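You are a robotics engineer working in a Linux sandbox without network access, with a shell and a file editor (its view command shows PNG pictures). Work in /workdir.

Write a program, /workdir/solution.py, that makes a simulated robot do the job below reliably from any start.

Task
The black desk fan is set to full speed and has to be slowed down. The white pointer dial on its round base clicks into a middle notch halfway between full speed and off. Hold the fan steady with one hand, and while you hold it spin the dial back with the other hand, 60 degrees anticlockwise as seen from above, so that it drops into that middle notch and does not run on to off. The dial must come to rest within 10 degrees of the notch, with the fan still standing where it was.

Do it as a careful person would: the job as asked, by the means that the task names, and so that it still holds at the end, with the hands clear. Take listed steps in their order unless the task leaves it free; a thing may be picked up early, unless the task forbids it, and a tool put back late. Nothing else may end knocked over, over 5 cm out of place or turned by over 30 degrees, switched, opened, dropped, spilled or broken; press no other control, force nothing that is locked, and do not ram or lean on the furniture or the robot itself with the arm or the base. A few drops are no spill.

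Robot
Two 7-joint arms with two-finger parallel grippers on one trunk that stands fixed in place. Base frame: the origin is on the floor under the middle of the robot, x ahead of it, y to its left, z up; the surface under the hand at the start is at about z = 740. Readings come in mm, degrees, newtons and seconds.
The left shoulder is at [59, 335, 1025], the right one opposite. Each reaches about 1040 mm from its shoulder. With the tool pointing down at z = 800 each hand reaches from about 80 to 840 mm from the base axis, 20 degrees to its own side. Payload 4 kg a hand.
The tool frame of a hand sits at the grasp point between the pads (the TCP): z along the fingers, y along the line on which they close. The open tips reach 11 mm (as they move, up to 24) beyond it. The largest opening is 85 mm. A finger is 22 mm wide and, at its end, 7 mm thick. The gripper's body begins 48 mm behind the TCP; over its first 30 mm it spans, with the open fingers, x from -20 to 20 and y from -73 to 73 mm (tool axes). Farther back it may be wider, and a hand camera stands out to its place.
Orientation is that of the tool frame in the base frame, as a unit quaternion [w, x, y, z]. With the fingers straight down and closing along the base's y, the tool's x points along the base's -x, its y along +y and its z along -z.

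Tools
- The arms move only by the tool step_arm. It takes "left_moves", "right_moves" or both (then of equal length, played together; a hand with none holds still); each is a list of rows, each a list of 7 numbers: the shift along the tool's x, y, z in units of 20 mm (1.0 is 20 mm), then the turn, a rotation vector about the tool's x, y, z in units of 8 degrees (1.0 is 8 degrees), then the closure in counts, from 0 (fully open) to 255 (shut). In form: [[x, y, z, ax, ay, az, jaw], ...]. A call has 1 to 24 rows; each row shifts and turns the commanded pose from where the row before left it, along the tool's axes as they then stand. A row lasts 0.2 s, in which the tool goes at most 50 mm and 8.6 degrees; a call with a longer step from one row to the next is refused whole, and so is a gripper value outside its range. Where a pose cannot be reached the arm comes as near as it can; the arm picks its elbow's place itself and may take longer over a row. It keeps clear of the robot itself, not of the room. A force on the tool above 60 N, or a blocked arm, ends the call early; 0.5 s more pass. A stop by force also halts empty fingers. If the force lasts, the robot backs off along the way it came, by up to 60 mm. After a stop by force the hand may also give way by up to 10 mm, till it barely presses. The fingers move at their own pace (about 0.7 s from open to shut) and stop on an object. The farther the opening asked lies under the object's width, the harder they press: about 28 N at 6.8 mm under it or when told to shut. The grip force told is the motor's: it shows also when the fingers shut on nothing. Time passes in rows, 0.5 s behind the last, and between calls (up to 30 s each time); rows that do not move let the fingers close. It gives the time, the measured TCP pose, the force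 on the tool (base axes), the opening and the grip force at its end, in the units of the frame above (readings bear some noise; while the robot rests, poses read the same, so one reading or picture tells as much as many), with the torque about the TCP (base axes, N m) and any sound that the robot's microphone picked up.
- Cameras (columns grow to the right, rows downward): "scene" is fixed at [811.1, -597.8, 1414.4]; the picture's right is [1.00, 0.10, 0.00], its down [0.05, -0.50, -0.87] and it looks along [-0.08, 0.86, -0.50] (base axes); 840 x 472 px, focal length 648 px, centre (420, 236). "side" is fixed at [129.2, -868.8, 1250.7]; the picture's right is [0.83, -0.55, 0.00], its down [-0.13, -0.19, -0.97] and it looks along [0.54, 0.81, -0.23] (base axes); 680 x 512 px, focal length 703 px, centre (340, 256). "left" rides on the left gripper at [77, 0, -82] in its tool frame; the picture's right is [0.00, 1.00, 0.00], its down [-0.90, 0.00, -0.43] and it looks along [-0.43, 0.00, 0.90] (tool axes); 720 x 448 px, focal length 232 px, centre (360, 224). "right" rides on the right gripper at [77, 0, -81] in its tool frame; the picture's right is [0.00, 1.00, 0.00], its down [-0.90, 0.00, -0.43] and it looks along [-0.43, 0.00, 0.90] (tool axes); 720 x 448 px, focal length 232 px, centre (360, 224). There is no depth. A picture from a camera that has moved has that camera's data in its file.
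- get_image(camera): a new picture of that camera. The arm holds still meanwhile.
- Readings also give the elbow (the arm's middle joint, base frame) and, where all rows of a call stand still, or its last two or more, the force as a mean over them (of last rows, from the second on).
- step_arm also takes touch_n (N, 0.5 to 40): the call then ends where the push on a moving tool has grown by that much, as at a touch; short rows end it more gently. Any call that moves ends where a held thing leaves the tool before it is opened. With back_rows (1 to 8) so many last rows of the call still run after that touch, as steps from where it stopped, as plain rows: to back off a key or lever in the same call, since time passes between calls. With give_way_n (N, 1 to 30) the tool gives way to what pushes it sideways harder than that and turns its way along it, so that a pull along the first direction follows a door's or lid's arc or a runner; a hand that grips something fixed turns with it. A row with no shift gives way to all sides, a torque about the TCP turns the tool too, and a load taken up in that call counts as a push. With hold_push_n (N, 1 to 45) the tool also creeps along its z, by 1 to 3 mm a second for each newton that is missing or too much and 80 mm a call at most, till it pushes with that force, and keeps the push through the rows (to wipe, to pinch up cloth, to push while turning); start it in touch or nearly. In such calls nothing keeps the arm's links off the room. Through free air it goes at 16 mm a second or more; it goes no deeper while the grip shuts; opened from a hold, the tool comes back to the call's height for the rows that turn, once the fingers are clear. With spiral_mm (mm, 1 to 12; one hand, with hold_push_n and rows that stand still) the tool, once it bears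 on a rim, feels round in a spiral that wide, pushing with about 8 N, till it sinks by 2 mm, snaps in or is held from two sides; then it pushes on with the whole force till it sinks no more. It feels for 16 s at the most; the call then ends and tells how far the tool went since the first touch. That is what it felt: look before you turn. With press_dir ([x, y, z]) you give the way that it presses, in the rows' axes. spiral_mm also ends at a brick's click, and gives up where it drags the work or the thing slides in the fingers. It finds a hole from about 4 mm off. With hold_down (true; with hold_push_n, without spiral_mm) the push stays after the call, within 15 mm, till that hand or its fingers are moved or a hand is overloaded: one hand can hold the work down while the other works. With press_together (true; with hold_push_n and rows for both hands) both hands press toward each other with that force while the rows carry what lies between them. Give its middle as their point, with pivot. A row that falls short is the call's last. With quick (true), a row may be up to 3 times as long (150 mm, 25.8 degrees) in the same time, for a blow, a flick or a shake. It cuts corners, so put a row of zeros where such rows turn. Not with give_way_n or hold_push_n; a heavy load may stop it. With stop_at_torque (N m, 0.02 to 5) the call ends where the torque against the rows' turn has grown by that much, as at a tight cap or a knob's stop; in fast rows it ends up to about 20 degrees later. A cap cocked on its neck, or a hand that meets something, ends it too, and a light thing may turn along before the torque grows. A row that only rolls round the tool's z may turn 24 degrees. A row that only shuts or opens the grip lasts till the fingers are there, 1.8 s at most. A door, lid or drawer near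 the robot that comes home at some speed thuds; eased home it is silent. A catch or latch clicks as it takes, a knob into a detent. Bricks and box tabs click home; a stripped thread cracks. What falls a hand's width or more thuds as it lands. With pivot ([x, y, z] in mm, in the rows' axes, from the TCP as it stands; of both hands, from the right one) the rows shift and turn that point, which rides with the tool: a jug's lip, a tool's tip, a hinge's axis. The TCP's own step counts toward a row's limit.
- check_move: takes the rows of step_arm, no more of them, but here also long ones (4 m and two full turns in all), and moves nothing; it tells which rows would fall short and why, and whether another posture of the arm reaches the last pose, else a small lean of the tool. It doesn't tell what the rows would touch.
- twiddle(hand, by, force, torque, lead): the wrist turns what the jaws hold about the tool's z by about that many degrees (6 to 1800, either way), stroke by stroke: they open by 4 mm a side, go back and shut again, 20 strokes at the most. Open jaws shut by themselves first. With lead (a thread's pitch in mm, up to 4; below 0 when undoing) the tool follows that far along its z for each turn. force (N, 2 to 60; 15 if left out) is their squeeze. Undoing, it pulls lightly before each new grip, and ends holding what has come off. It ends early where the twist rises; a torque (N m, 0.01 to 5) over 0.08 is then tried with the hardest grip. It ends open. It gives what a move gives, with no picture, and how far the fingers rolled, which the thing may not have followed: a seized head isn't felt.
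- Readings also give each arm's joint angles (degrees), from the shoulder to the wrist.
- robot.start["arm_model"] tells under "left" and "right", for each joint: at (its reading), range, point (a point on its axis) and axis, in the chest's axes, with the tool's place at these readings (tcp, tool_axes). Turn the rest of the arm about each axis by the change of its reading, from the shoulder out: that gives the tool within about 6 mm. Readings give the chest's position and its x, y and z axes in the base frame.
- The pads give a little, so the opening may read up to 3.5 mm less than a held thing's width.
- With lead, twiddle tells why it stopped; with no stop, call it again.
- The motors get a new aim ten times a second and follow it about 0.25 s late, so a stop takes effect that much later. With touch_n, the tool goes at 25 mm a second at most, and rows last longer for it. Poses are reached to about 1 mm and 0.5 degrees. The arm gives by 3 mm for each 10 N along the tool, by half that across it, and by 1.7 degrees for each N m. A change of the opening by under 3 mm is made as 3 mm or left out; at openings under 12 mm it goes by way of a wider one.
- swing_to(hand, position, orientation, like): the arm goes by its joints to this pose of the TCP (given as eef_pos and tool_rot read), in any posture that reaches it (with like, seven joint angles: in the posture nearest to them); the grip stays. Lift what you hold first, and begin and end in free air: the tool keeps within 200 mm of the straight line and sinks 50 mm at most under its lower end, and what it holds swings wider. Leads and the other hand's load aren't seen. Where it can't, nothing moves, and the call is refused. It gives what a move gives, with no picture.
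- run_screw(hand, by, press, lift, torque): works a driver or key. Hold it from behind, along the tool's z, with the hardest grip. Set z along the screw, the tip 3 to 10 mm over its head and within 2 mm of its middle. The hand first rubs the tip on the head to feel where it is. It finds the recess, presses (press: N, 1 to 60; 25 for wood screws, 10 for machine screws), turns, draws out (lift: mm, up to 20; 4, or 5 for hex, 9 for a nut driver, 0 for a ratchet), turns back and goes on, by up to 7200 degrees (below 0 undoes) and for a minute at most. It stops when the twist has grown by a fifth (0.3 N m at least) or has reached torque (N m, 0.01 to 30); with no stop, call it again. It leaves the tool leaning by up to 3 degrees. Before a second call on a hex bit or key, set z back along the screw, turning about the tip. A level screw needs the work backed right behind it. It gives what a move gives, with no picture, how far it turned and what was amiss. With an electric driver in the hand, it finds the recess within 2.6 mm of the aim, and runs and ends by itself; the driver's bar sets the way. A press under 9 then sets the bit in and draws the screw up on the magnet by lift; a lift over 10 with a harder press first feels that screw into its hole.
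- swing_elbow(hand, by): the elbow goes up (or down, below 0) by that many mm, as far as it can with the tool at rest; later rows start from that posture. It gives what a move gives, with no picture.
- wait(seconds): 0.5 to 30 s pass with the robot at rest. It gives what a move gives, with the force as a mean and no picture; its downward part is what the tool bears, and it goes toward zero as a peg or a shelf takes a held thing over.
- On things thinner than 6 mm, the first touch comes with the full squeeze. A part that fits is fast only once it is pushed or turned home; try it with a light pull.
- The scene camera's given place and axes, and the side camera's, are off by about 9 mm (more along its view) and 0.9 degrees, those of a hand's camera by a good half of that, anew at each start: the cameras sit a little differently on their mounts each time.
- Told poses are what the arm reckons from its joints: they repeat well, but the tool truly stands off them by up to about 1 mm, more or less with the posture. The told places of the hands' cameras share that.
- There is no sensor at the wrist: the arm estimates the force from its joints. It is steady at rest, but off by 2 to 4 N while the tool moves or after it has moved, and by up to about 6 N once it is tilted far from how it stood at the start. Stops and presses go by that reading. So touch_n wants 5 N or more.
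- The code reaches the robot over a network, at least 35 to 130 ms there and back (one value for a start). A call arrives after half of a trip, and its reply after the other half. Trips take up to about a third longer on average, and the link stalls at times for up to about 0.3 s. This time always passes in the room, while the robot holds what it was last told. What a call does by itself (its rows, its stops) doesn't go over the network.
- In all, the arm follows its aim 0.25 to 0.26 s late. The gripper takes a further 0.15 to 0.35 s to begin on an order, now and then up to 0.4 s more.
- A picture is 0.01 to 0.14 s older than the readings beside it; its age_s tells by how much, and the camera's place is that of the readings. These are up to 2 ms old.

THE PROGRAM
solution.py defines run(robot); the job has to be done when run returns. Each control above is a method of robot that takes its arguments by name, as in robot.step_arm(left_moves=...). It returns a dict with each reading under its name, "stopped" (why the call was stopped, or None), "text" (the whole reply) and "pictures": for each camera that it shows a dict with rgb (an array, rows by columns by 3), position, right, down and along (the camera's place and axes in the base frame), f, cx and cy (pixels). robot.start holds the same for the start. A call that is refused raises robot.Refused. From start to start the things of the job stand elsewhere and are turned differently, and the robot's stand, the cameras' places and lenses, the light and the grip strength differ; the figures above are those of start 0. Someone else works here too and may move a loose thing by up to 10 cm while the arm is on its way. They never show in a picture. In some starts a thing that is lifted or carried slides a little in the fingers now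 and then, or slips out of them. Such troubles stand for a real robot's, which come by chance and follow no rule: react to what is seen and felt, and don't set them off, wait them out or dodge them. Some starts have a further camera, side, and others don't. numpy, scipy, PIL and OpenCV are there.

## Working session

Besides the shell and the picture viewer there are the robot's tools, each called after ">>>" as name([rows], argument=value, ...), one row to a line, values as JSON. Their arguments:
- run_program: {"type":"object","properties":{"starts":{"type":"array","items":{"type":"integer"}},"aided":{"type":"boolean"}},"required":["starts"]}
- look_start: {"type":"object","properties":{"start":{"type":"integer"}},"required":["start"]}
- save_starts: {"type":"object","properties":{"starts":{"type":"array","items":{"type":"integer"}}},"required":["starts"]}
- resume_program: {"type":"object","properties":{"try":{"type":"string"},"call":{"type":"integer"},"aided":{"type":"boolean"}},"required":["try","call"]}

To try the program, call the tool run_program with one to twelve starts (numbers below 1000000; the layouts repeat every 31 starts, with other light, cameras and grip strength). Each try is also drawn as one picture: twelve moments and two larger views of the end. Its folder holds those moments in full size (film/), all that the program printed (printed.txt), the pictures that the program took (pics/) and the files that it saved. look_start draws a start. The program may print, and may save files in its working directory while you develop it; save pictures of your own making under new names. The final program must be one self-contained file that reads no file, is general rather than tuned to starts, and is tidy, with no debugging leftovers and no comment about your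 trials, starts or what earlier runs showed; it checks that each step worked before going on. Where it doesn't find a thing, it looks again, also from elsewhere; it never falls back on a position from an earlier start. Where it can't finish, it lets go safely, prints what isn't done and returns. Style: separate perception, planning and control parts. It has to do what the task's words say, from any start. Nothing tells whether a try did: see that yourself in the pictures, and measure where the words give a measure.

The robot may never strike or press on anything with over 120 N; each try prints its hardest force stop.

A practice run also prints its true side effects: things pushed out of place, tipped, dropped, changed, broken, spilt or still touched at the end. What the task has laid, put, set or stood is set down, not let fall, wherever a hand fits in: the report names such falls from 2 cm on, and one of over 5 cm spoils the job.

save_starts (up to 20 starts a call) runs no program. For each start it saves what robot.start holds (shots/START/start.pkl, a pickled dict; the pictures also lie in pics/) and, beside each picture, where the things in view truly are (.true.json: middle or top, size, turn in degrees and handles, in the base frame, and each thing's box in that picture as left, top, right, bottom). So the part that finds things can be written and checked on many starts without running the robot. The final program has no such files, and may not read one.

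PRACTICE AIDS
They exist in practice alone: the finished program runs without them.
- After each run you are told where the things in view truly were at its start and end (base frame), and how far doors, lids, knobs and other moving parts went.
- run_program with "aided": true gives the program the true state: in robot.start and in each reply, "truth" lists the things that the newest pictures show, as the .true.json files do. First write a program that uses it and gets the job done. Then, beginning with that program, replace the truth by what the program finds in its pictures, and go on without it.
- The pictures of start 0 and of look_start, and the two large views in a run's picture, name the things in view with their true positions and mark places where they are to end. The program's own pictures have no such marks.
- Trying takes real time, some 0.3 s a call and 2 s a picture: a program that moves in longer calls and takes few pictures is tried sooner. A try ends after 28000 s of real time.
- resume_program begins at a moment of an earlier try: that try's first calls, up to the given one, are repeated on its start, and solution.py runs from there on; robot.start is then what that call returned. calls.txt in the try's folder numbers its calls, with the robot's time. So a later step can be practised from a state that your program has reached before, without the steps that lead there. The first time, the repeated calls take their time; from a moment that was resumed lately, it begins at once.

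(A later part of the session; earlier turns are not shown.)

>>> run_program(starts=[310,311,312,313,314,315,316,317,318,319,320])

```text
start 310: the program ran to its end; ended at 123 s after 65 calls; force stops 0; side effects: none; picture: runs/016_start310/film.png
truly, at the start (base frame, mm): desk fan middle [838.0, 64.0, 939.0], turned -121.0 degrees; desk fan speed dial middle [778.0, 100.0, 787.0], turned to 120.0 degrees (shut 0.0, open 120.0); dusty fan vane middle [453.0, -380.0, 742.0], turned -92.0 degrees; rust-spotted fan vane middle [589.0, -380.0, 742.0], turned -89.0 degrees; plain brown fan vane middle [710.0, -380.0, 742.0], turned -90.0 degrees; desk fan vanes middle [802.0, 86.0, 1005.0], turned to 47818.6 degrees (shut 0.0, open 180.0)
truly, at the end (base frame, mm): desk fan middle [837.0, 65.0, 939.0], turned -121.0 degrees; desk fan speed dial middle [777.0, 101.0, 787.0], turned to 59.9 degrees (shut 0.0, open 120.0); desk fan cord middle [901.0, -114.0, 778.0]; desk fan plug middle [987.0, -180.0, 930.0], turned -90.0 degrees; desk fan vanes middle [801.0, 86.0, 1005.0], turned to 531300.5 degrees (shut 0.0, open 180.0); plain brown fan vane middle [710.0, -380.0, 742.0], turned -90.0 degrees; rust-spotted fan vane middle [589.0, -380.0, 742.0], turned -89.0 degrees; dusty fan vane middle [453.0, -380.0, 742.0], turned -92.0 degrees
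truly, parts that move: desk fan speed dial turns from 0 (shut) to 120 (open) degrees: 120 at the start, 59.5 to 120 on the way, 59.9 at the end; desk fan vanes turns from 0 (shut) to 180 (open) degrees: 47818.6 at the start, 47818.6 to 531300 on the way, 531300 at the end
The dial is in the middle notch, the fan stands where it was, and the hands are clear.

start 311: the program ran to its end; ended at 125 s after 67 calls; force stops 0; side effects: none; picture: runs/016_start311/film.png
truly, at the start (base frame, mm): desk fan middle [792.0, 26.0, 939.0], turned -93.0 degrees; desk fan speed dial middle [722.0, 30.0, 787.0], turned to 120.0 degrees (shut 0.0, open 120.0); dusty fan vane middle [503.0, -380.0, 742.0], turned -92.0 degrees; rust-spotted fan vane middle [639.0, -380.0, 742.0], turned -89.0 degrees; desk fan vanes middle [750.0, 28.0, 1005.0], turned to 48619.5 degrees (shut 0.0, open 180.0); plain brown fan vane middle [760.0, -380.0, 742.0], turned -90.0 degrees
truly, at the end (base frame, mm): desk fan middle [790.0, 25.0, 939.0], turned -93.0 degrees; desk fan speed dial middle [720.0, 29.0, 787.0], turned to 60.0 degrees (shut 0.0, open 120.0); desk fan cord middle [926.0, -131.0, 780.0]; plain brown fan vane middle [760.0, -380.0, 742.0], turned -90.0 degrees; desk fan vanes middle [749.0, 27.0, 1005.0], turned to 536889.6 degrees (shut 0.0, open 180.0); rust-spotted fan vane middle [639.0, -380.0, 742.0], turned -89.0 degrees; desk fan plug middle [1037.0, -180.0, 930.0], turned -90.0 degrees; dusty fan vane middle [503.0, -380.0, 742.0], turned -92.0 degrees
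truly, parts that move: desk fan speed dial turns from 0 (shut) to 120 (open) degrees: 120 at the start, 58 to 120 on the way, 60 at the end; desk fan vanes turns from 0 (shut) to 180 (open) degrees: 48619.5 at the start, 48619.5 to 536890 on the way, 536890 at the end
The dial is in the middle notch, the fan stands where it was, and the hands are clear.

start 312: the program ran to its end; ended at 122 s after 66 calls; force stops 0; side effects: none; picture: runs/016_start312/film.png
truly, at the start (base frame, mm): desk fan middle [758.0, 27.0, 939.0], turned -113.0 degrees; desk fan speed dial middle [694.0, 54.0, 787.0], turned to 120.0 degrees (shut 0.0, open 120.0); desk fan vanes middle [720.0, 43.0, 1005.0], turned to 47776.4 degrees (shut 0.0, open 180.0); dusty fan vane middle [453.0, -430.0, 742.0], turned -92.0 degrees; rust-spotted fan vane middle [589.0, -430.0, 742.0], turned -89.0 degrees; plain brown fan vane middle [710.0, -430.0, 742.0], turned -90.0 degrees; desk fan cord middle [859.0, -154.0, 790.0]
truly, at the end (base frame, mm): desk fan middle [757.0, 28.0, 939.0], turned -113.0 degrees; desk fan speed dial middle [692.0, 55.0, 787.0], turned to 60.0 degrees (shut 0.0, open 120.0); desk fan cord middle [857.0, -154.0, 790.0]; desk fan vanes middle [719.0, 44.0, 1005.0], turned to 524091.2 degrees (shut 0.0, open 180.0); desk fan plug middle [987.0, -230.0, 930.0], turned -90.0 degrees; plain brown fan vane middle [710.0, -430.0, 742.0], turned -90.0 degrees; rust-spotted fan vane middle [589.0, -430.0, 742.0], turned -89.0 degrees; dusty fan vane middle [453.0, -430.0, 742.0], turned -92.0 degrees
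truly, parts that move: desk fan speed dial turns from 0 (shut) to 120 (open) degrees: 120 at the start, 57.7 to 120 on the way, 60 at the end; desk fan vanes turns from 0 (shut) to 180 (open) degrees: 47776.4 at the start, 47776.4 to 524091 on the way, 524091 at the end
The dial is in the middle notch, the fan stands where it was, and the hands are clear.

start 313: the program ran to its end; ended at 119 s after 64 calls; force stops 0; side effects: none; picture: runs/016_start313/film.png
truly, at the start (base frame, mm): desk fan middle [731.0, 101.0, 939.0], turned -79.0 degrees; desk fan speed dial middle [662.0, 87.0, 787.0], turned to 120.0 degrees (shut 0.0, open 120.0); desk fan vanes middle [690.0, 93.0, 1005.0], turned to 47734.3 degrees (shut 0.0, open 180.0); dusty fan vane middle [453.0, -380.0, 742.0], turned -92.0 degrees; rust-spotted fan vane middle [589.0, -380.0, 742.0], turned -89.0 degrees
truly, at the end (base frame, mm): desk fan middle [729.0, 101.0, 939.0], turned -79.0 degrees; desk fan speed dial middle [660.0, 87.0, 787.0], turned to 60.1 degrees (shut 0.0, open 120.0); desk fan vanes middle [688.0, 92.0, 1005.0], turned to 523423.7 degrees (shut 0.0, open 180.0); rust-spotted fan vane middle [589.0, -380.0, 742.0], turned -89.0 degrees; dusty fan vane middle [453.0, -380.0, 742.0], turned -92.0 degrees; desk fan cord middle [880.0, -90.0, 787.0]; plain brown fan vane middle [710.0, -380.0, 742.0], turned -90.0 degrees
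truly, parts that move: desk fan speed dial turns from 0 (shut) to 120 (open) degrees: 120 at the start, 57.7 to 120 on the way, 60.1 at the end; desk fan vanes turns from 0 (shut) to 180 (open) degrees: 47734.3 at the start, 47734.3 to 523424 on the way, 523424 at the end
The dial is in the middle notch, the fan stands where it was, and the hands are clear.

start 314: the program ran to its end; ended at 123 s after 64 calls; force stops 0; side effects: none; picture: runs/016_start314/film.png
truly, at the start (base frame, mm): desk fan middle [718.0, 172.0, 939.0], turned -6.0 degrees; desk fan speed dial middle [712.0, 102.0, 787.0], turned to 120.0 degrees (shut 0.0, open 120.0); desk fan vanes middle [714.0, 130.0, 1005.0], turned to 47354.9 degrees (shut 0.0, open 180.0); dusty fan vane middle [403.0, -330.0, 742.0], turned -92.0 degrees; rust-spotted fan vane middle [539.0, -330.0, 742.0], turned -89.0 degrees; plain brown fan vane middle [660.0, -330.0, 742.0], turned -90.0 degrees
truly, at the end (base frame, mm): desk fan middle [718.0, 172.0, 939.0], turned -6.0 degrees; desk fan speed dial middle [711.0, 102.0, 787.0], turned to 59.9 degrees (shut 0.0, open 120.0); desk fan cord middle [891.0, 20.0, 801.0]; desk fan plug middle [937.0, -130.0, 930.0], turned -90.0 degrees; plain brown fan vane middle [660.0, -330.0, 742.0], turned -90.0 degrees; desk fan vanes middle [714.0, 131.0, 1005.0], turned to 542643.4 degrees (shut 0.0, open 180.0); rust-spotted fan vane middle [539.0, -330.0, 742.0], turned -89.0 degrees; dusty fan vane middle [403.0, -330.0, 742.0], turned -92.0 degrees
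truly, parts that move: desk fan speed dial turns from 0 (shut) to 120 (open) degrees: 120 at the start, 59.7 to 120 on the way, 59.9 at the end; desk fan vanes turns from 0 (shut) to 180 (open) degrees: 47354.9 at the start, 47354.9 to 542643 on the way, 542643 at the end
The dial is in the middle notch, the fan stands where it was, and the hands are clear.

start 315: the program ran to its end; ended at 122 s after 66 calls; force stops 0; side effects: none; picture: runs/016_start315/film.png
truly, at the start (base frame, mm): desk fan middle [775.0, 27.0, 939.0], turned -141.0 degrees; desk fan speed dial middle [731.0, 82.0, 787.0], turned to 120.0 degrees (shut 0.0, open 120.0); desk fan vanes middle [749.0, 60.0, 1005.0], turned to 47776.4 degrees (shut 0.0, open 180.0); dusty fan vane middle [453.0, -430.0, 742.0], turned -92.0 degrees
truly, at the end (base frame, mm): desk fan middle [775.0, 27.0, 939.0], turned -141.0 degrees; desk fan speed dial middle [731.0, 81.0, 787.0], turned to 60.0 degrees (shut 0.0, open 120.0); desk fan cord middle [834.0, -137.0, 809.0]; desk fan vanes middle [749.0, 59.0, 1005.0], turned to 527382.0 degrees (shut 0.0, open 180.0); plain brown fan vane middle [710.0, -430.0, 742.0], turned -90.0 degrees; desk fan plug middle [987.0, -230.0, 930.0], turned -90.0 degrees; rust-spotted fan vane middle [589.0, -430.0, 742.0], turned -89.0 degrees; dusty fan vane middle [453.0, -430.0, 742.0], turned -92.0 degrees
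truly, parts that move: desk fan speed dial turns from 0 (shut) to 120 (open) degrees: 120 at the start, 59.9 to 120 on the way, 60 at the end; desk fan vanes turns from 0 (shut) to 180 (open) degrees: 47776.4 at the start, 47776.4 to 527382 on the way, 527382 at the end
The dial is in the middle notch, the fan stands where it was, and the hands are clear.

start 316: the program ran to its end; ended at 119 s after 66 calls; force stops 0; side effects: none; picture: runs/016_start316/film.png
truly, at the start (base frame, mm): desk fan middle [699.0, 155.0, 939.0], turned 7.0 degrees; desk fan speed dial middle [707.0, 85.0, 787.0], turned to 120.0 degrees (shut 0.0, open 120.0); desk fan vanes middle [704.0, 113.0, 1005.0], turned to 47818.6 degrees (shut 0.0, open 180.0); rust-spotted fan vane middle [589.0, -330.0, 742.0], turned -89.0 degrees; dusty fan vane middle [453.0, -330.0, 742.0], turned -92.0 degrees; plain brown fan vane middle [710.0, -330.0, 742.0], turned -90.0 degrees
truly, at the end (base frame, mm): desk fan middle [698.0, 155.0, 939.0], turned 7.0 degrees; desk fan speed dial middle [707.0, 85.0, 787.0], turned to 60.0 degrees (shut 0.0, open 120.0); plain brown fan vane middle [710.0, -330.0, 742.0], turned -90.0 degrees; desk fan cord middle [895.0, 20.0, 810.0]; rust-spotted fan vane middle [589.0, -330.0, 742.0], turned -89.0 degrees; desk fan plug middle [987.0, -130.0, 930.0], turned -90.0 degrees; desk fan vanes middle [703.0, 113.0, 1005.0], turned to 525402.4 degrees (shut 0.0, open 180.0); dusty fan vane middle [453.0, -330.0, 742.0], turned -92.0 degrees
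truly, parts that move: desk fan speed dial turns from 0 (shut) to 120 (open) degrees: 120 at the start, 60 to 120 on the way, 60 at the end; desk fan vanes turns from 0 (shut) to 180 (open) degrees: 47818.6 at the start, 47818.6 to 525402 on the way, 525402 at the end
The dial is in the middle notch, the fan stands where it was, and the hands are clear.

start 317: the program ran to its end; ended at 125 s after 71 calls; force stops 0; side effects: none; picture: runs/016_start317/film.png
truly, at the start (base frame, mm): desk fan middle [771.0, 20.0, 939.0], turned 11.0 degrees; desk fan speed dial middle [785.0, -49.0, 787.0], turned to 120.0 degrees (shut 0.0, open 120.0); desk fan vanes middle [779.0, -21.0, 1005.0], turned to 48113.7 degrees (shut 0.0, open 180.0); dusty fan vane middle [503.0, -430.0, 742.0], turned -92.0 degrees; rust-spotted fan vane middle [639.0, -430.0, 742.0], turned -89.0 degrees
truly, at the end (base frame, mm): desk fan middle [771.0, 20.0, 939.0], turned 11.0 degrees; desk fan speed dial middle [784.0, -49.0, 787.0], turned to 60.1 degrees (shut 0.0, open 120.0); plain brown fan vane middle [760.0, -430.0, 742.0], turned -90.0 degrees; rust-spotted fan vane middle [639.0, -430.0, 742.0], turned -89.0 degrees; desk fan cord middle [966.0, -88.0, 802.0]; desk fan vanes middle [779.0, -21.0, 1005.0], turned to 520253.1 degrees (shut 0.0, open 180.0); desk fan plug middle [1037.0, -230.0, 930.0], turned -90.0 degrees; dusty fan vane middle [503.0, -430.0, 742.0], turned -92.0 degrees
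truly, parts that move: desk fan speed dial turns from 0 (shut) to 120 (open) degrees: 120 at the start, 60.1 to 120 on the way, 60.1 at the end; desk fan vanes turns from 0 (shut) to 180 (open) degrees: 48113.7 at the start, 48113.7 to 520253 on the way, 520253 at the end
The dial is in the middle notch, the fan stands where it was, and the hands are clear.

start 318: the program ran to its end; ended at 132 s after 80 calls; force stops 0; side effects: none; picture: runs/016_start318/film.png
truly, at the start (base frame, mm): desk fan middle [780.0, 90.0, 939.0], turned 164.0 degrees; desk fan speed dial middle [799.0, 157.0, 787.0], turned to 120.0 degrees (shut 0.0, open 120.0); rust-spotted fan vane middle [539.0, -330.0, 742.0], turned -89.0 degrees; dusty fan vane middle [403.0, -330.0, 742.0], turned -92.0 degrees; plain brown fan vane middle [660.0, -330.0, 742.0], turned -90.0 degrees; desk fan vanes middle [791.0, 130.0, 1005.0], turned to 47692.1 degrees (shut 0.0, open 180.0); desk fan cord middle [799.0, -7.0, 818.0]; desk fan plug middle [937.0, -130.0, 930.0], turned -90.0 degrees
truly, at the end (base frame, mm): desk fan middle [780.0, 90.0, 939.0], turned 164.0 degrees; desk fan speed dial middle [799.0, 157.0, 787.0], turned to 59.9 degrees (shut 0.0, open 120.0); desk fan cord middle [799.0, -7.0, 818.0]; desk fan vanes middle [791.0, 130.0, 1005.0], turned to 541896.5 degrees (shut 0.0, open 180.0); plain brown fan vane middle [660.0, -330.0, 742.0], turned -90.0 degrees; rust-spotted fan vane middle [539.0, -330.0, 742.0], turned -89.0 degrees; desk fan plug middle [937.0, -130.0, 930.0], turned -90.0 degrees; dusty fan vane middle [403.0, -330.0, 742.0], turned -92.0 degrees
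truly, parts that move: desk fan speed dial turns from 0 (shut) to 120 (open) degrees: 120 at the start, 59.6 to 120 on the way, 59.9 at the end; desk fan vanes turns from 0 (shut) to 180 (open) degrees: 47692.1 at the start, 47692.1 to 541896 on the way, 541896 at the end
The dial is in the middle notch, the fan stands where it was, and the hands are clear.

start 319: the program ran to its end; ended at 130 s after 70 calls; force stops 0; side effects: none; picture: runs/016_start319/film.png
truly, at the start (base frame, mm): desk fan middle [890.0, 77.0, 939.0], turned -35.0 degrees; desk fan speed dial middle [849.0, 20.0, 787.0], turned to 120.0 degrees (shut 0.0, open 120.0); dusty fan vane middle [503.0, -380.0, 742.0], turned -92.0 degrees; rust-spotted fan vane middle [639.0, -380.0, 742.0], turned -89.0 degrees; plain brown fan vane middle [760.0, -380.0, 742.0], turned -90.0 degrees; desk fan vanes middle [866.0, 43.0, 1005.0], turned to 47945.1 degrees (shut 0.0, open 180.0)
truly, at the end (base frame, mm): desk fan middle [890.0, 77.0, 939.0], turned -36.0 degrees; desk fan speed dial middle [849.0, 20.0, 787.0], turned to 59.7 degrees (shut 0.0, open 120.0); plain brown fan vane middle [760.0, -380.0, 742.0], turned -90.0 degrees; rust-spotted fan vane middle [639.0, -380.0, 742.0], turned -89.0 degrees; desk fan vanes middle [866.0, 43.0, 1005.0], turned to 536061.5 degrees (shut 0.0, open 180.0); desk fan cord middle [1018.0, -98.0, 777.0]; desk fan plug middle [1037.0, -180.0, 930.0], turned -90.0 degrees; dusty fan vane middle [503.0, -380.0, 742.0], turned -92.0 degrees
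truly, parts that move: desk fan speed dial turns from 0 (shut) to 120 (open) degrees: 120 at the start, 59.1 to 120 on the way, 59.7 at the end; desk fan vanes turns from 0 (shut) to 180 (open) degrees: 47945.1 at the start, 47945.1 to 536062 on the way, 536062 at the end
The dial is in the middle notch, the fan stands where it was, and the hands are clear.

start 320: the program ran to its end; ended at 128 s after 72 calls; force stops 0; side effects: none; picture: runs/016_start320/film.png
truly, at the start (base frame, mm): desk fan middle [567.0, 19.0, 939.0], turned -62.0 degrees; desk fan speed dial middle [505.0, -14.0, 787.0], turned to 120.0 degrees (shut 0.0, open 120.0); desk fan vanes middle [531.0, 0.0, 1005.0], turned to 47860.7 degrees (shut 0.0, open 180.0); dusty fan vane middle [403.0, -430.0, 742.0], turned -92.0 degrees; rust-spotted fan vane middle [539.0, -430.0, 742.0], turned -89.0 degrees; desk fan cord middle [771.0, -150.0, 812.0]
truly, at the end (base frame, mm): desk fan middle [568.0, 19.0, 939.0], turned -62.0 degrees; desk fan speed dial middle [506.0, -14.0, 787.0], turned to 60.3 degrees (shut 0.0, open 120.0); rust-spotted fan vane middle [539.0, -430.0, 742.0], turned -89.0 degrees; dusty fan vane middle [403.0, -430.0, 742.0], turned -92.0 degrees; desk fan vanes middle [531.0, 0.0, 1005.0], turned to 530779.1 degrees (shut 0.0, open 180.0); plain brown fan vane middle [660.0, -430.0, 742.0], turned -90.0 degrees; desk fan cord middle [771.0, -150.0, 812.0]
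truly, parts that move: desk fan speed dial turns from 0 (shut) to 120 (open) degrees: 120 at the start, 60.3 to 120 on the way, 60.3 at the end; desk fan vanes turns from 0 (shut) to 180 (open) degrees: 47860.7 at the start, 47860.7 to 530779 on the way, 530779 at the end
The dial is in the middle notch, the fan stands where it was, and the hands are clear.
```

```bash
cd /workdir && md5sum solution.py && wc -l solution.py && ls runs | tail -5
```

```text
48d0d15781136506dddc65567fc869f4  solution.py
1050 solution.py
016_start316
016_start317
016_start318
016_start319
016_start320
```

>>> run_program(starts=[321,322,323,324,325,326,327,328,329,330])

```text
start 321: the program ran to its end; ended at 121 s after 64 calls; force stops 0; side effects: none; picture: runs/017_start321/film.png
truly, at the start (base frame, mm): desk fan middle [701.0, 53.0, 939.0], turned -8.0 degrees; desk fan speed dial middle [691.0, -17.0, 787.0], turned to 120.0 degrees (shut 0.0, open 120.0); desk fan vanes middle [695.0, 12.0, 1005.0], turned to 47354.9 degrees (shut 0.0, open 180.0); dusty fan vane middle [453.0, -380.0, 742.0], turned -92.0 degrees; rust-spotted fan vane middle [589.0, -380.0, 742.0], turned -89.0 degrees; plain brown fan vane middle [710.0, -380.0, 742.0], turned -90.0 degrees
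truly, at the end (base frame, mm): desk fan middle [701.0, 53.0, 939.0], turned -8.0 degrees; desk fan speed dial middle [691.0, -17.0, 787.0], turned to 59.9 degrees (shut 0.0, open 120.0); plain brown fan vane middle [710.0, -380.0, 742.0], turned -90.0 degrees; rust-spotted fan vane middle [589.0, -380.0, 742.0], turned -89.0 degrees; desk fan cord middle [911.0, -62.0, 790.0]; desk fan vanes middle [695.0, 12.0, 1005.0], turned to 533473.9 degrees (shut 0.0, open 180.0); dusty fan vane middle [453.0, -380.0, 742.0], turned -92.0 degrees; desk fan plug middle [987.0, -180.0, 930.0], turned -90.0 degrees
truly, parts that move: desk fan speed dial turns from 0 (shut) to 120 (open) degrees: 120 at the start, 59.9 to 120 on the way, 59.9 at the end; desk fan vanes turns from 0 (shut) to 180 (open) degrees: 47354.9 at the start, 47354.9 to 533474 on the way, 533474 at the end
The dial is in the middle notch, the fan stands where it was, and the hands are clear.

start 322: the program ran to its end; ended at 124 s after 69 calls; force stops 0; side effects: none; picture: runs/017_start322/film.png
truly, at the start (base frame, mm): desk fan middle [850.0, 101.0, 939.0], turned 5.0 degrees; desk fan speed dial middle [855.0, 31.0, 787.0], turned to 120.0 degrees (shut 0.0, open 120.0); dusty fan vane middle [453.0, -380.0, 742.0], turned -92.0 degrees; rust-spotted fan vane middle [589.0, -380.0, 742.0], turned -89.0 degrees; plain brown fan vane middle [710.0, -380.0, 742.0], turned -90.0 degrees; desk fan vanes middle [853.0, 59.0, 1005.0], turned to 47186.3 degrees (shut 0.0, open 180.0)
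truly, at the end (base frame, mm): desk fan middle [849.0, 101.0, 939.0], turned 5.0 degrees; desk fan speed dial middle [855.0, 31.0, 787.0], turned to 59.7 degrees (shut 0.0, open 120.0); desk fan plug middle [987.0, -180.0, 930.0], turned -90.0 degrees; plain brown fan vane middle [710.0, -380.0, 742.0], turned -90.0 degrees; desk fan cord middle [984.0, -28.0, 808.0]; desk fan vanes middle [853.0, 59.0, 1005.0], turned to 514410.6 degrees (shut 0.0, open 180.0); rust-spotted fan vane middle [589.0, -380.0, 742.0], turned -89.0 degrees; dusty fan vane middle [453.0, -380.0, 742.0], turned -92.0 degrees
truly, parts that move: desk fan speed dial turns from 0 (shut) to 120 (open) degrees: 120 at the start, 59.2 to 120 on the way, 59.7 at the end; desk fan vanes turns from 0 (shut) to 180 (open) degrees: 47186.3 at the start, 47186.3 to 514411 on the way, 514411 at the end
The dial is in the middle notch, the fan stands where it was, and the hands are clear.

start 323: the program ran to its end; ended at 118 s after 66 calls; force stops 0; side effects: none; picture: runs/017_start323/film.png
truly, at the start (base frame, mm): desk fan middle [791.0, 52.0, 939.0], turned -99.0 degrees; desk fan speed dial middle [722.0, 63.0, 787.0], turned to 120.0 degrees (shut 0.0, open 120.0); desk fan vanes middle [750.0, 59.0, 1005.0], turned to 46638.3 degrees (shut 0.0, open 180.0); dusty fan vane middle [503.0, -430.0, 742.0], turned -92.0 degrees; rust-spotted fan vane middle [639.0, -430.0, 742.0], turned -89.0 degrees
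truly, at the end (base frame, mm): desk fan middle [790.0, 53.0, 939.0], turned -100.0 degrees; desk fan speed dial middle [721.0, 64.0, 787.0], turned to 59.8 degrees (shut 0.0, open 120.0); desk fan cord middle [910.0, -142.0, 792.0]; desk fan vanes middle [749.0, 59.0, 1005.0], turned to 506265.7 degrees (shut 0.0, open 180.0); desk fan plug middle [1037.0, -230.0, 930.0], turned -90.0 degrees; plain brown fan vane middle [760.0, -430.0, 742.0], turned -90.0 degrees; rust-spotted fan vane middle [639.0, -430.0, 742.0], turned -89.0 degrees; dusty fan vane middle [503.0, -430.0, 742.0], turned -92.0 degrees
truly, parts that move: desk fan speed dial turns from 0 (shut) to 120 (open) degrees: 120 at the start, 59 to 120 on the way, 59.8 at the end; desk fan vanes turns from 0 (shut) to 180 (open) degrees: 46638.3 at the start, 46638.3 to 506266 on the way, 506266 at the end
The dial is in the middle notch, the fan stands where it was, and the hands are clear.

start 324: the program ran to its end; ended at 122 s after 67 calls; force stops 0; side effects: none; picture: runs/017_start324/film.png
truly, at the start (base frame, mm): desk fan middle [794.0, 99.0, 939.0], turned -98.0 degrees; desk fan speed dial middle [724.0, 108.0, 787.0], turned to 120.0 degrees (shut 0.0, open 120.0); desk fan vanes middle [753.0, 105.0, 1005.0], turned to 46343.2 degrees (shut 0.0, open 180.0); dusty fan vane middle [453.0, -380.0, 742.0], turned -92.0 degrees; rust-spotted fan vane middle [589.0, -380.0, 742.0], turned -89.0 degrees
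truly, at the end (base frame, mm): desk fan middle [792.0, 99.0, 939.0], turned -97.0 degrees; desk fan speed dial middle [722.0, 108.0, 787.0], turned to 60.0 degrees (shut 0.0, open 120.0); desk fan cord middle [898.0, -96.0, 781.0]; desk fan plug middle [987.0, -180.0, 930.0], turned -90.0 degrees; desk fan vanes middle [750.0, 104.0, 1005.0], turned to 522198.7 degrees (shut 0.0, open 180.0); plain brown fan vane middle [710.0, -380.0, 742.0], turned -90.0 degrees; rust-spotted fan vane middle [589.0, -380.0, 742.0], turned -89.0 degrees; dusty fan vane middle [453.0, -380.0, 742.0], turned -92.0 degrees
truly, parts that move: desk fan speed dial turns from 0 (shut) to 120 (open) degrees: 120 at the start, 59.9 to 120 on the way, 60 at the end; desk fan vanes turns from 0 (shut) to 180 (open) degrees: 46343.2 at the start, 46343.2 to 522199 on the way, 522199 at the end
The dial is in the middle notch, the fan stands where it was, and the hands are clear.

start 325: the program ran to its end; ended at 125 s after 66 calls; force stops 0; side effects: none; picture: runs/017_start325/film.png
truly, at the start (base frame, mm): desk fan middle [846.0, 56.0, 939.0], turned -116.0 degrees; desk fan speed dial middle [783.0, 87.0, 787.0], turned to 120.0 degrees (shut 0.0, open 120.0); dusty fan vane middle [453.0, -380.0, 742.0], turned -92.0 degrees; desk fan vanes middle [809.0, 74.0, 1005.0], turned to 47481.4 degrees (shut 0.0, open 180.0); rust-spotted fan vane middle [589.0, -380.0, 742.0], turned -89.0 degrees
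truly, at the end (base frame, mm): desk fan middle [846.0, 57.0, 939.0], turned -117.0 degrees; desk fan speed dial middle [783.0, 88.0, 787.0], turned to 59.9 degrees (shut 0.0, open 120.0); desk fan cord middle [912.0, -120.0, 777.0]; desk fan plug middle [987.0, -180.0, 930.0], turned -90.0 degrees; desk fan vanes middle [809.0, 76.0, 1005.0], turned to 536417.6 degrees (shut 0.0, open 180.0); plain brown fan vane middle [710.0, -380.0, 742.0], turned -90.0 degrees; rust-spotted fan vane middle [589.0, -380.0, 742.0], turned -89.0 degrees; dusty fan vane middle [453.0, -380.0, 742.0], turned -92.0 degrees
truly, parts that move: desk fan speed dial turns from 0 (shut) to 120 (open) degrees: 120 at the start, 59.6 to 120 on the way, 59.9 at the end; desk fan vanes turns from 0 (shut) to 180 (open) degrees: 47481.4 at the start, 47481.4 to 536418 on the way, 536418 at the end
The dial is in the middle notch, the fan stands where it was, and the hands are clear.

start 326: the program ran to its end; ended at 132 s after 66 calls; force stops 0; side effects: none; picture: runs/017_start326/film.png
truly, at the start (base frame, mm): desk fan middle [798.0, 73.0, 939.0], turned -167.0 degrees; desk fan speed dial middle [782.0, 141.0, 787.0], turned to 120.0 degrees (shut 0.0, open 120.0); desk fan vanes middle [789.0, 114.0, 1005.0], turned to 48619.5 degrees (shut 0.0, open 180.0); dusty fan vane middle [453.0, -330.0, 742.0], turned -92.0 degrees; rust-spotted fan vane middle [589.0, -330.0, 742.0], turned -89.0 degrees
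truly, at the end (base frame, mm): desk fan middle [798.0, 73.0, 939.0], turned -166.0 degrees; desk fan speed dial middle [782.0, 142.0, 787.0], turned to 60.1 degrees (shut 0.0, open 120.0); desk fan cord middle [834.0, -47.0, 806.0]; desk fan vanes middle [788.0, 114.0, 1005.0], turned to 565580.2 degrees (shut 0.0, open 180.0); plain brown fan vane middle [710.0, -330.0, 742.0], turned -90.0 degrees; rust-spotted fan vane middle [589.0, -330.0, 742.0], turned -89.0 degrees; desk fan plug middle [987.0, -130.0, 930.0], turned -90.0 degrees; dusty fan vane middle [453.0, -330.0, 742.0], turned -92.0 degrees
truly, parts that move: desk fan speed dial turns from 0 (shut) to 120 (open) degrees: 120 at the start, 60.1 to 120 on the way, 60.1 at the end; desk fan vanes turns from 0 (shut) to 180 (open) degrees: 48619.5 at the start, 48619.5 to 565580 on the way, 565580 at the end
The dial is in the middle notch, the fan stands where it was, and the hands are clear.

start 327: the program ran to its end; ended at 130 s after 69 calls; force stops 0; side effects: none; picture: runs/017_start327/film.png
truly, at the start (base frame, mm): desk fan middle [907.0, 98.0, 939.0], turned -8.0 degrees; desk fan speed dial middle [897.0, 28.0, 787.0], turned to 120.0 degrees (shut 0.0, open 120.0); dusty fan vane middle [503.0, -380.0, 742.0], turned -92.0 degrees; rust-spotted fan vane middle [639.0, -380.0, 742.0], turned -89.0 degrees; plain brown fan vane middle [760.0, -380.0, 742.0], turned -90.0 degrees; desk fan vanes middle [901.0, 56.0, 1005.0], turned to 48830.3 degrees (shut 0.0, open 180.0)
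truly, at the end (base frame, mm): desk fan middle [907.0, 98.0, 939.0], turned -8.0 degrees; desk fan speed dial middle [897.0, 28.0, 787.0], turned to 60.0 degrees (shut 0.0, open 120.0); plain brown fan vane middle [760.0, -380.0, 742.0], turned -90.0 degrees; desk fan plug middle [1037.0, -180.0, 930.0], turned -90.0 degrees; desk fan cord middle [1026.0, -65.0, 777.0]; desk fan vanes middle [901.0, 56.0, 1005.0], turned to 538941.1 degrees (shut 0.0, open 180.0); rust-spotted fan vane middle [639.0, -380.0, 742.0], turned -89.0 degrees; dusty fan vane middle [503.0, -380.0, 742.0], turned -92.0 degrees
truly, parts that move: desk fan speed dial turns from 0 (shut) to 120 (open) degrees: 120 at the start, 60 to 120 on the way, 60 at the end; desk fan vanes turns from 0 (shut) to 180 (open) degrees: 48830.3 at the start, 48830.3 to 538941 on the way, 538941 at the end
The dial is in the middle notch, the fan stands where it was, and the hands are clear.

start 328: the program ran to its end; ended at 128 s after 70 calls; force stops 0; side effects: none; picture: runs/017_start328/film.png
truly, at the start (base frame, mm): desk fan middle [802.0, 31.0, 939.0], turned 15.0 degrees; desk fan speed dial middle [820.0, -37.0, 787.0], turned to 120.0 degrees (shut 0.0, open 120.0); dusty fan vane middle [503.0, -380.0, 742.0], turned -92.0 degrees; rust-spotted fan vane middle [639.0, -380.0, 742.0], turned -89.0 degrees; desk fan vanes middle [813.0, -10.0, 1005.0], turned to 48282.3 degrees (shut 0.0, open 180.0); plain brown fan vane middle [760.0, -380.0, 742.0], turned -90.0 degrees
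truly, at the end (base frame, mm): desk fan middle [801.0, 31.0, 939.0], turned 15.0 degrees; desk fan speed dial middle [819.0, -37.0, 787.0], turned to 59.8 degrees (shut 0.0, open 120.0); plain brown fan vane middle [760.0, -380.0, 742.0], turned -90.0 degrees; rust-spotted fan vane middle [639.0, -380.0, 742.0], turned -89.0 degrees; desk fan vanes middle [812.0, -9.0, 1005.0], turned to 530292.7 degrees (shut 0.0, open 180.0); desk fan plug middle [1037.0, -180.0, 930.0], turned -90.0 degrees; dusty fan vane middle [503.0, -380.0, 742.0], turned -92.0 degrees; desk fan cord middle [986.0, -47.0, 800.0]
truly, parts that move: desk fan speed dial turns from 0 (shut) to 120 (open) degrees: 120 at the start, 59.2 to 120 on the way, 59.8 at the end; desk fan vanes turns from 0 (shut) to 180 (open) degrees: 48282.3 at the start, 48282.3 to 530293 on the way, 530293 at the end
The dial is in the middle notch, the fan stands where it was, and the hands are clear.

start 329: the program ran to its end; ended at 125 s after 66 calls; force stops 0; side effects: none; picture: runs/017_start329/film.png
truly, at the start (base frame, mm): desk fan middle [779.0, 61.0, 939.0], turned -125.0 degrees; desk fan speed dial middle [721.0, 101.0, 787.0], turned to 120.0 degrees (shut 0.0, open 120.0); desk fan vanes middle [745.0, 85.0, 1005.0], turned to 48914.6 degrees (shut 0.0, open 180.0); rust-spotted fan vane middle [589.0, -380.0, 742.0], turned -89.0 degrees; dusty fan vane middle [453.0, -380.0, 742.0], turned -92.0 degrees; plain brown fan vane middle [710.0, -380.0, 742.0], turned -90.0 degrees; desk fan cord middle [859.0, -109.0, 789.0]
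truly, at the end (base frame, mm): desk fan middle [780.0, 60.0, 939.0], turned -124.0 degrees; desk fan speed dial middle [722.0, 100.0, 787.0], turned to 60.1 degrees (shut 0.0, open 120.0); desk fan cord middle [861.0, -110.0, 788.0]; desk fan vanes middle [746.0, 84.0, 1005.0], turned to 537378.8 degrees (shut 0.0, open 180.0); desk fan plug middle [987.0, -180.0, 930.0], turned -90.0 degrees; plain brown fan vane middle [710.0, -380.0, 742.0], turned -90.0 degrees; rust-spotted fan vane middle [589.0, -380.0, 742.0], turned -89.0 degrees; dusty fan vane middle [453.0, -380.0, 742.0], turned -92.0 degrees
truly, parts that move: desk fan speed dial turns from 0 (shut) to 120 (open) degrees: 120 at the start, 60.1 to 120 on the way, 60.1 at the end; desk fan vanes turns from 0 (shut) to 180 (open) degrees: 48914.6 at the start, 48914.6 to 537379 on the way, 537379 at the end
The dial is in the middle notch, the fan stands where it was, and the hands are clear.

start 330: the program ran to its end; ended at 117 s after 64 calls; force stops 0; side effects: none; picture: runs/017_start330/film.png
truly, at the start (base frame, mm): desk fan middle [779.0, 136.0, 939.0], turned -68.0 degrees; desk fan speed dial middle [713.0, 110.0, 787.0], turned to 120.0 degrees (shut 0.0, open 120.0); desk fan vanes middle [740.0, 120.0, 1005.0], turned to 48282.3 degrees (shut 0.0, open 180.0); dusty fan vane middle [403.0, -330.0, 742.0], turned -92.0 degrees; rust-spotted fan vane middle [539.0, -330.0, 742.0], turned -89.0 degrees
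truly, at the end (base frame, mm): desk fan middle [779.0, 136.0, 939.0], turned -70.0 degrees; desk fan speed dial middle [713.0, 113.0, 787.0], turned to 59.8 degrees (shut 0.0, open 120.0); desk fan vanes middle [739.0, 122.0, 1005.0], turned to 517001.1 degrees (shut 0.0, open 180.0); plain brown fan vane middle [660.0, -330.0, 742.0], turned -90.0 degrees; rust-spotted fan vane middle [539.0, -330.0, 742.0], turned -89.0 degrees; desk fan cord middle [902.0, -47.0, 777.0]; desk fan plug middle [937.0, -130.0, 930.0], turned -90.0 degrees; dusty fan vane middle [403.0, -330.0, 742.0], turned -92.0 degrees
truly, parts that move: desk fan speed dial turns from 0 (shut) to 120 (open) degrees: 120 at the start, 59 to 120 on the way, 59.8 at the end; desk fan vanes turns from 0 (shut) to 180 (open) degrees: 48282.3 at the start, 48282.3 to 517001 on the way, 517001 at the end
The dial is in the middle notch, the fan stands where it was, and the hands are clear.
```

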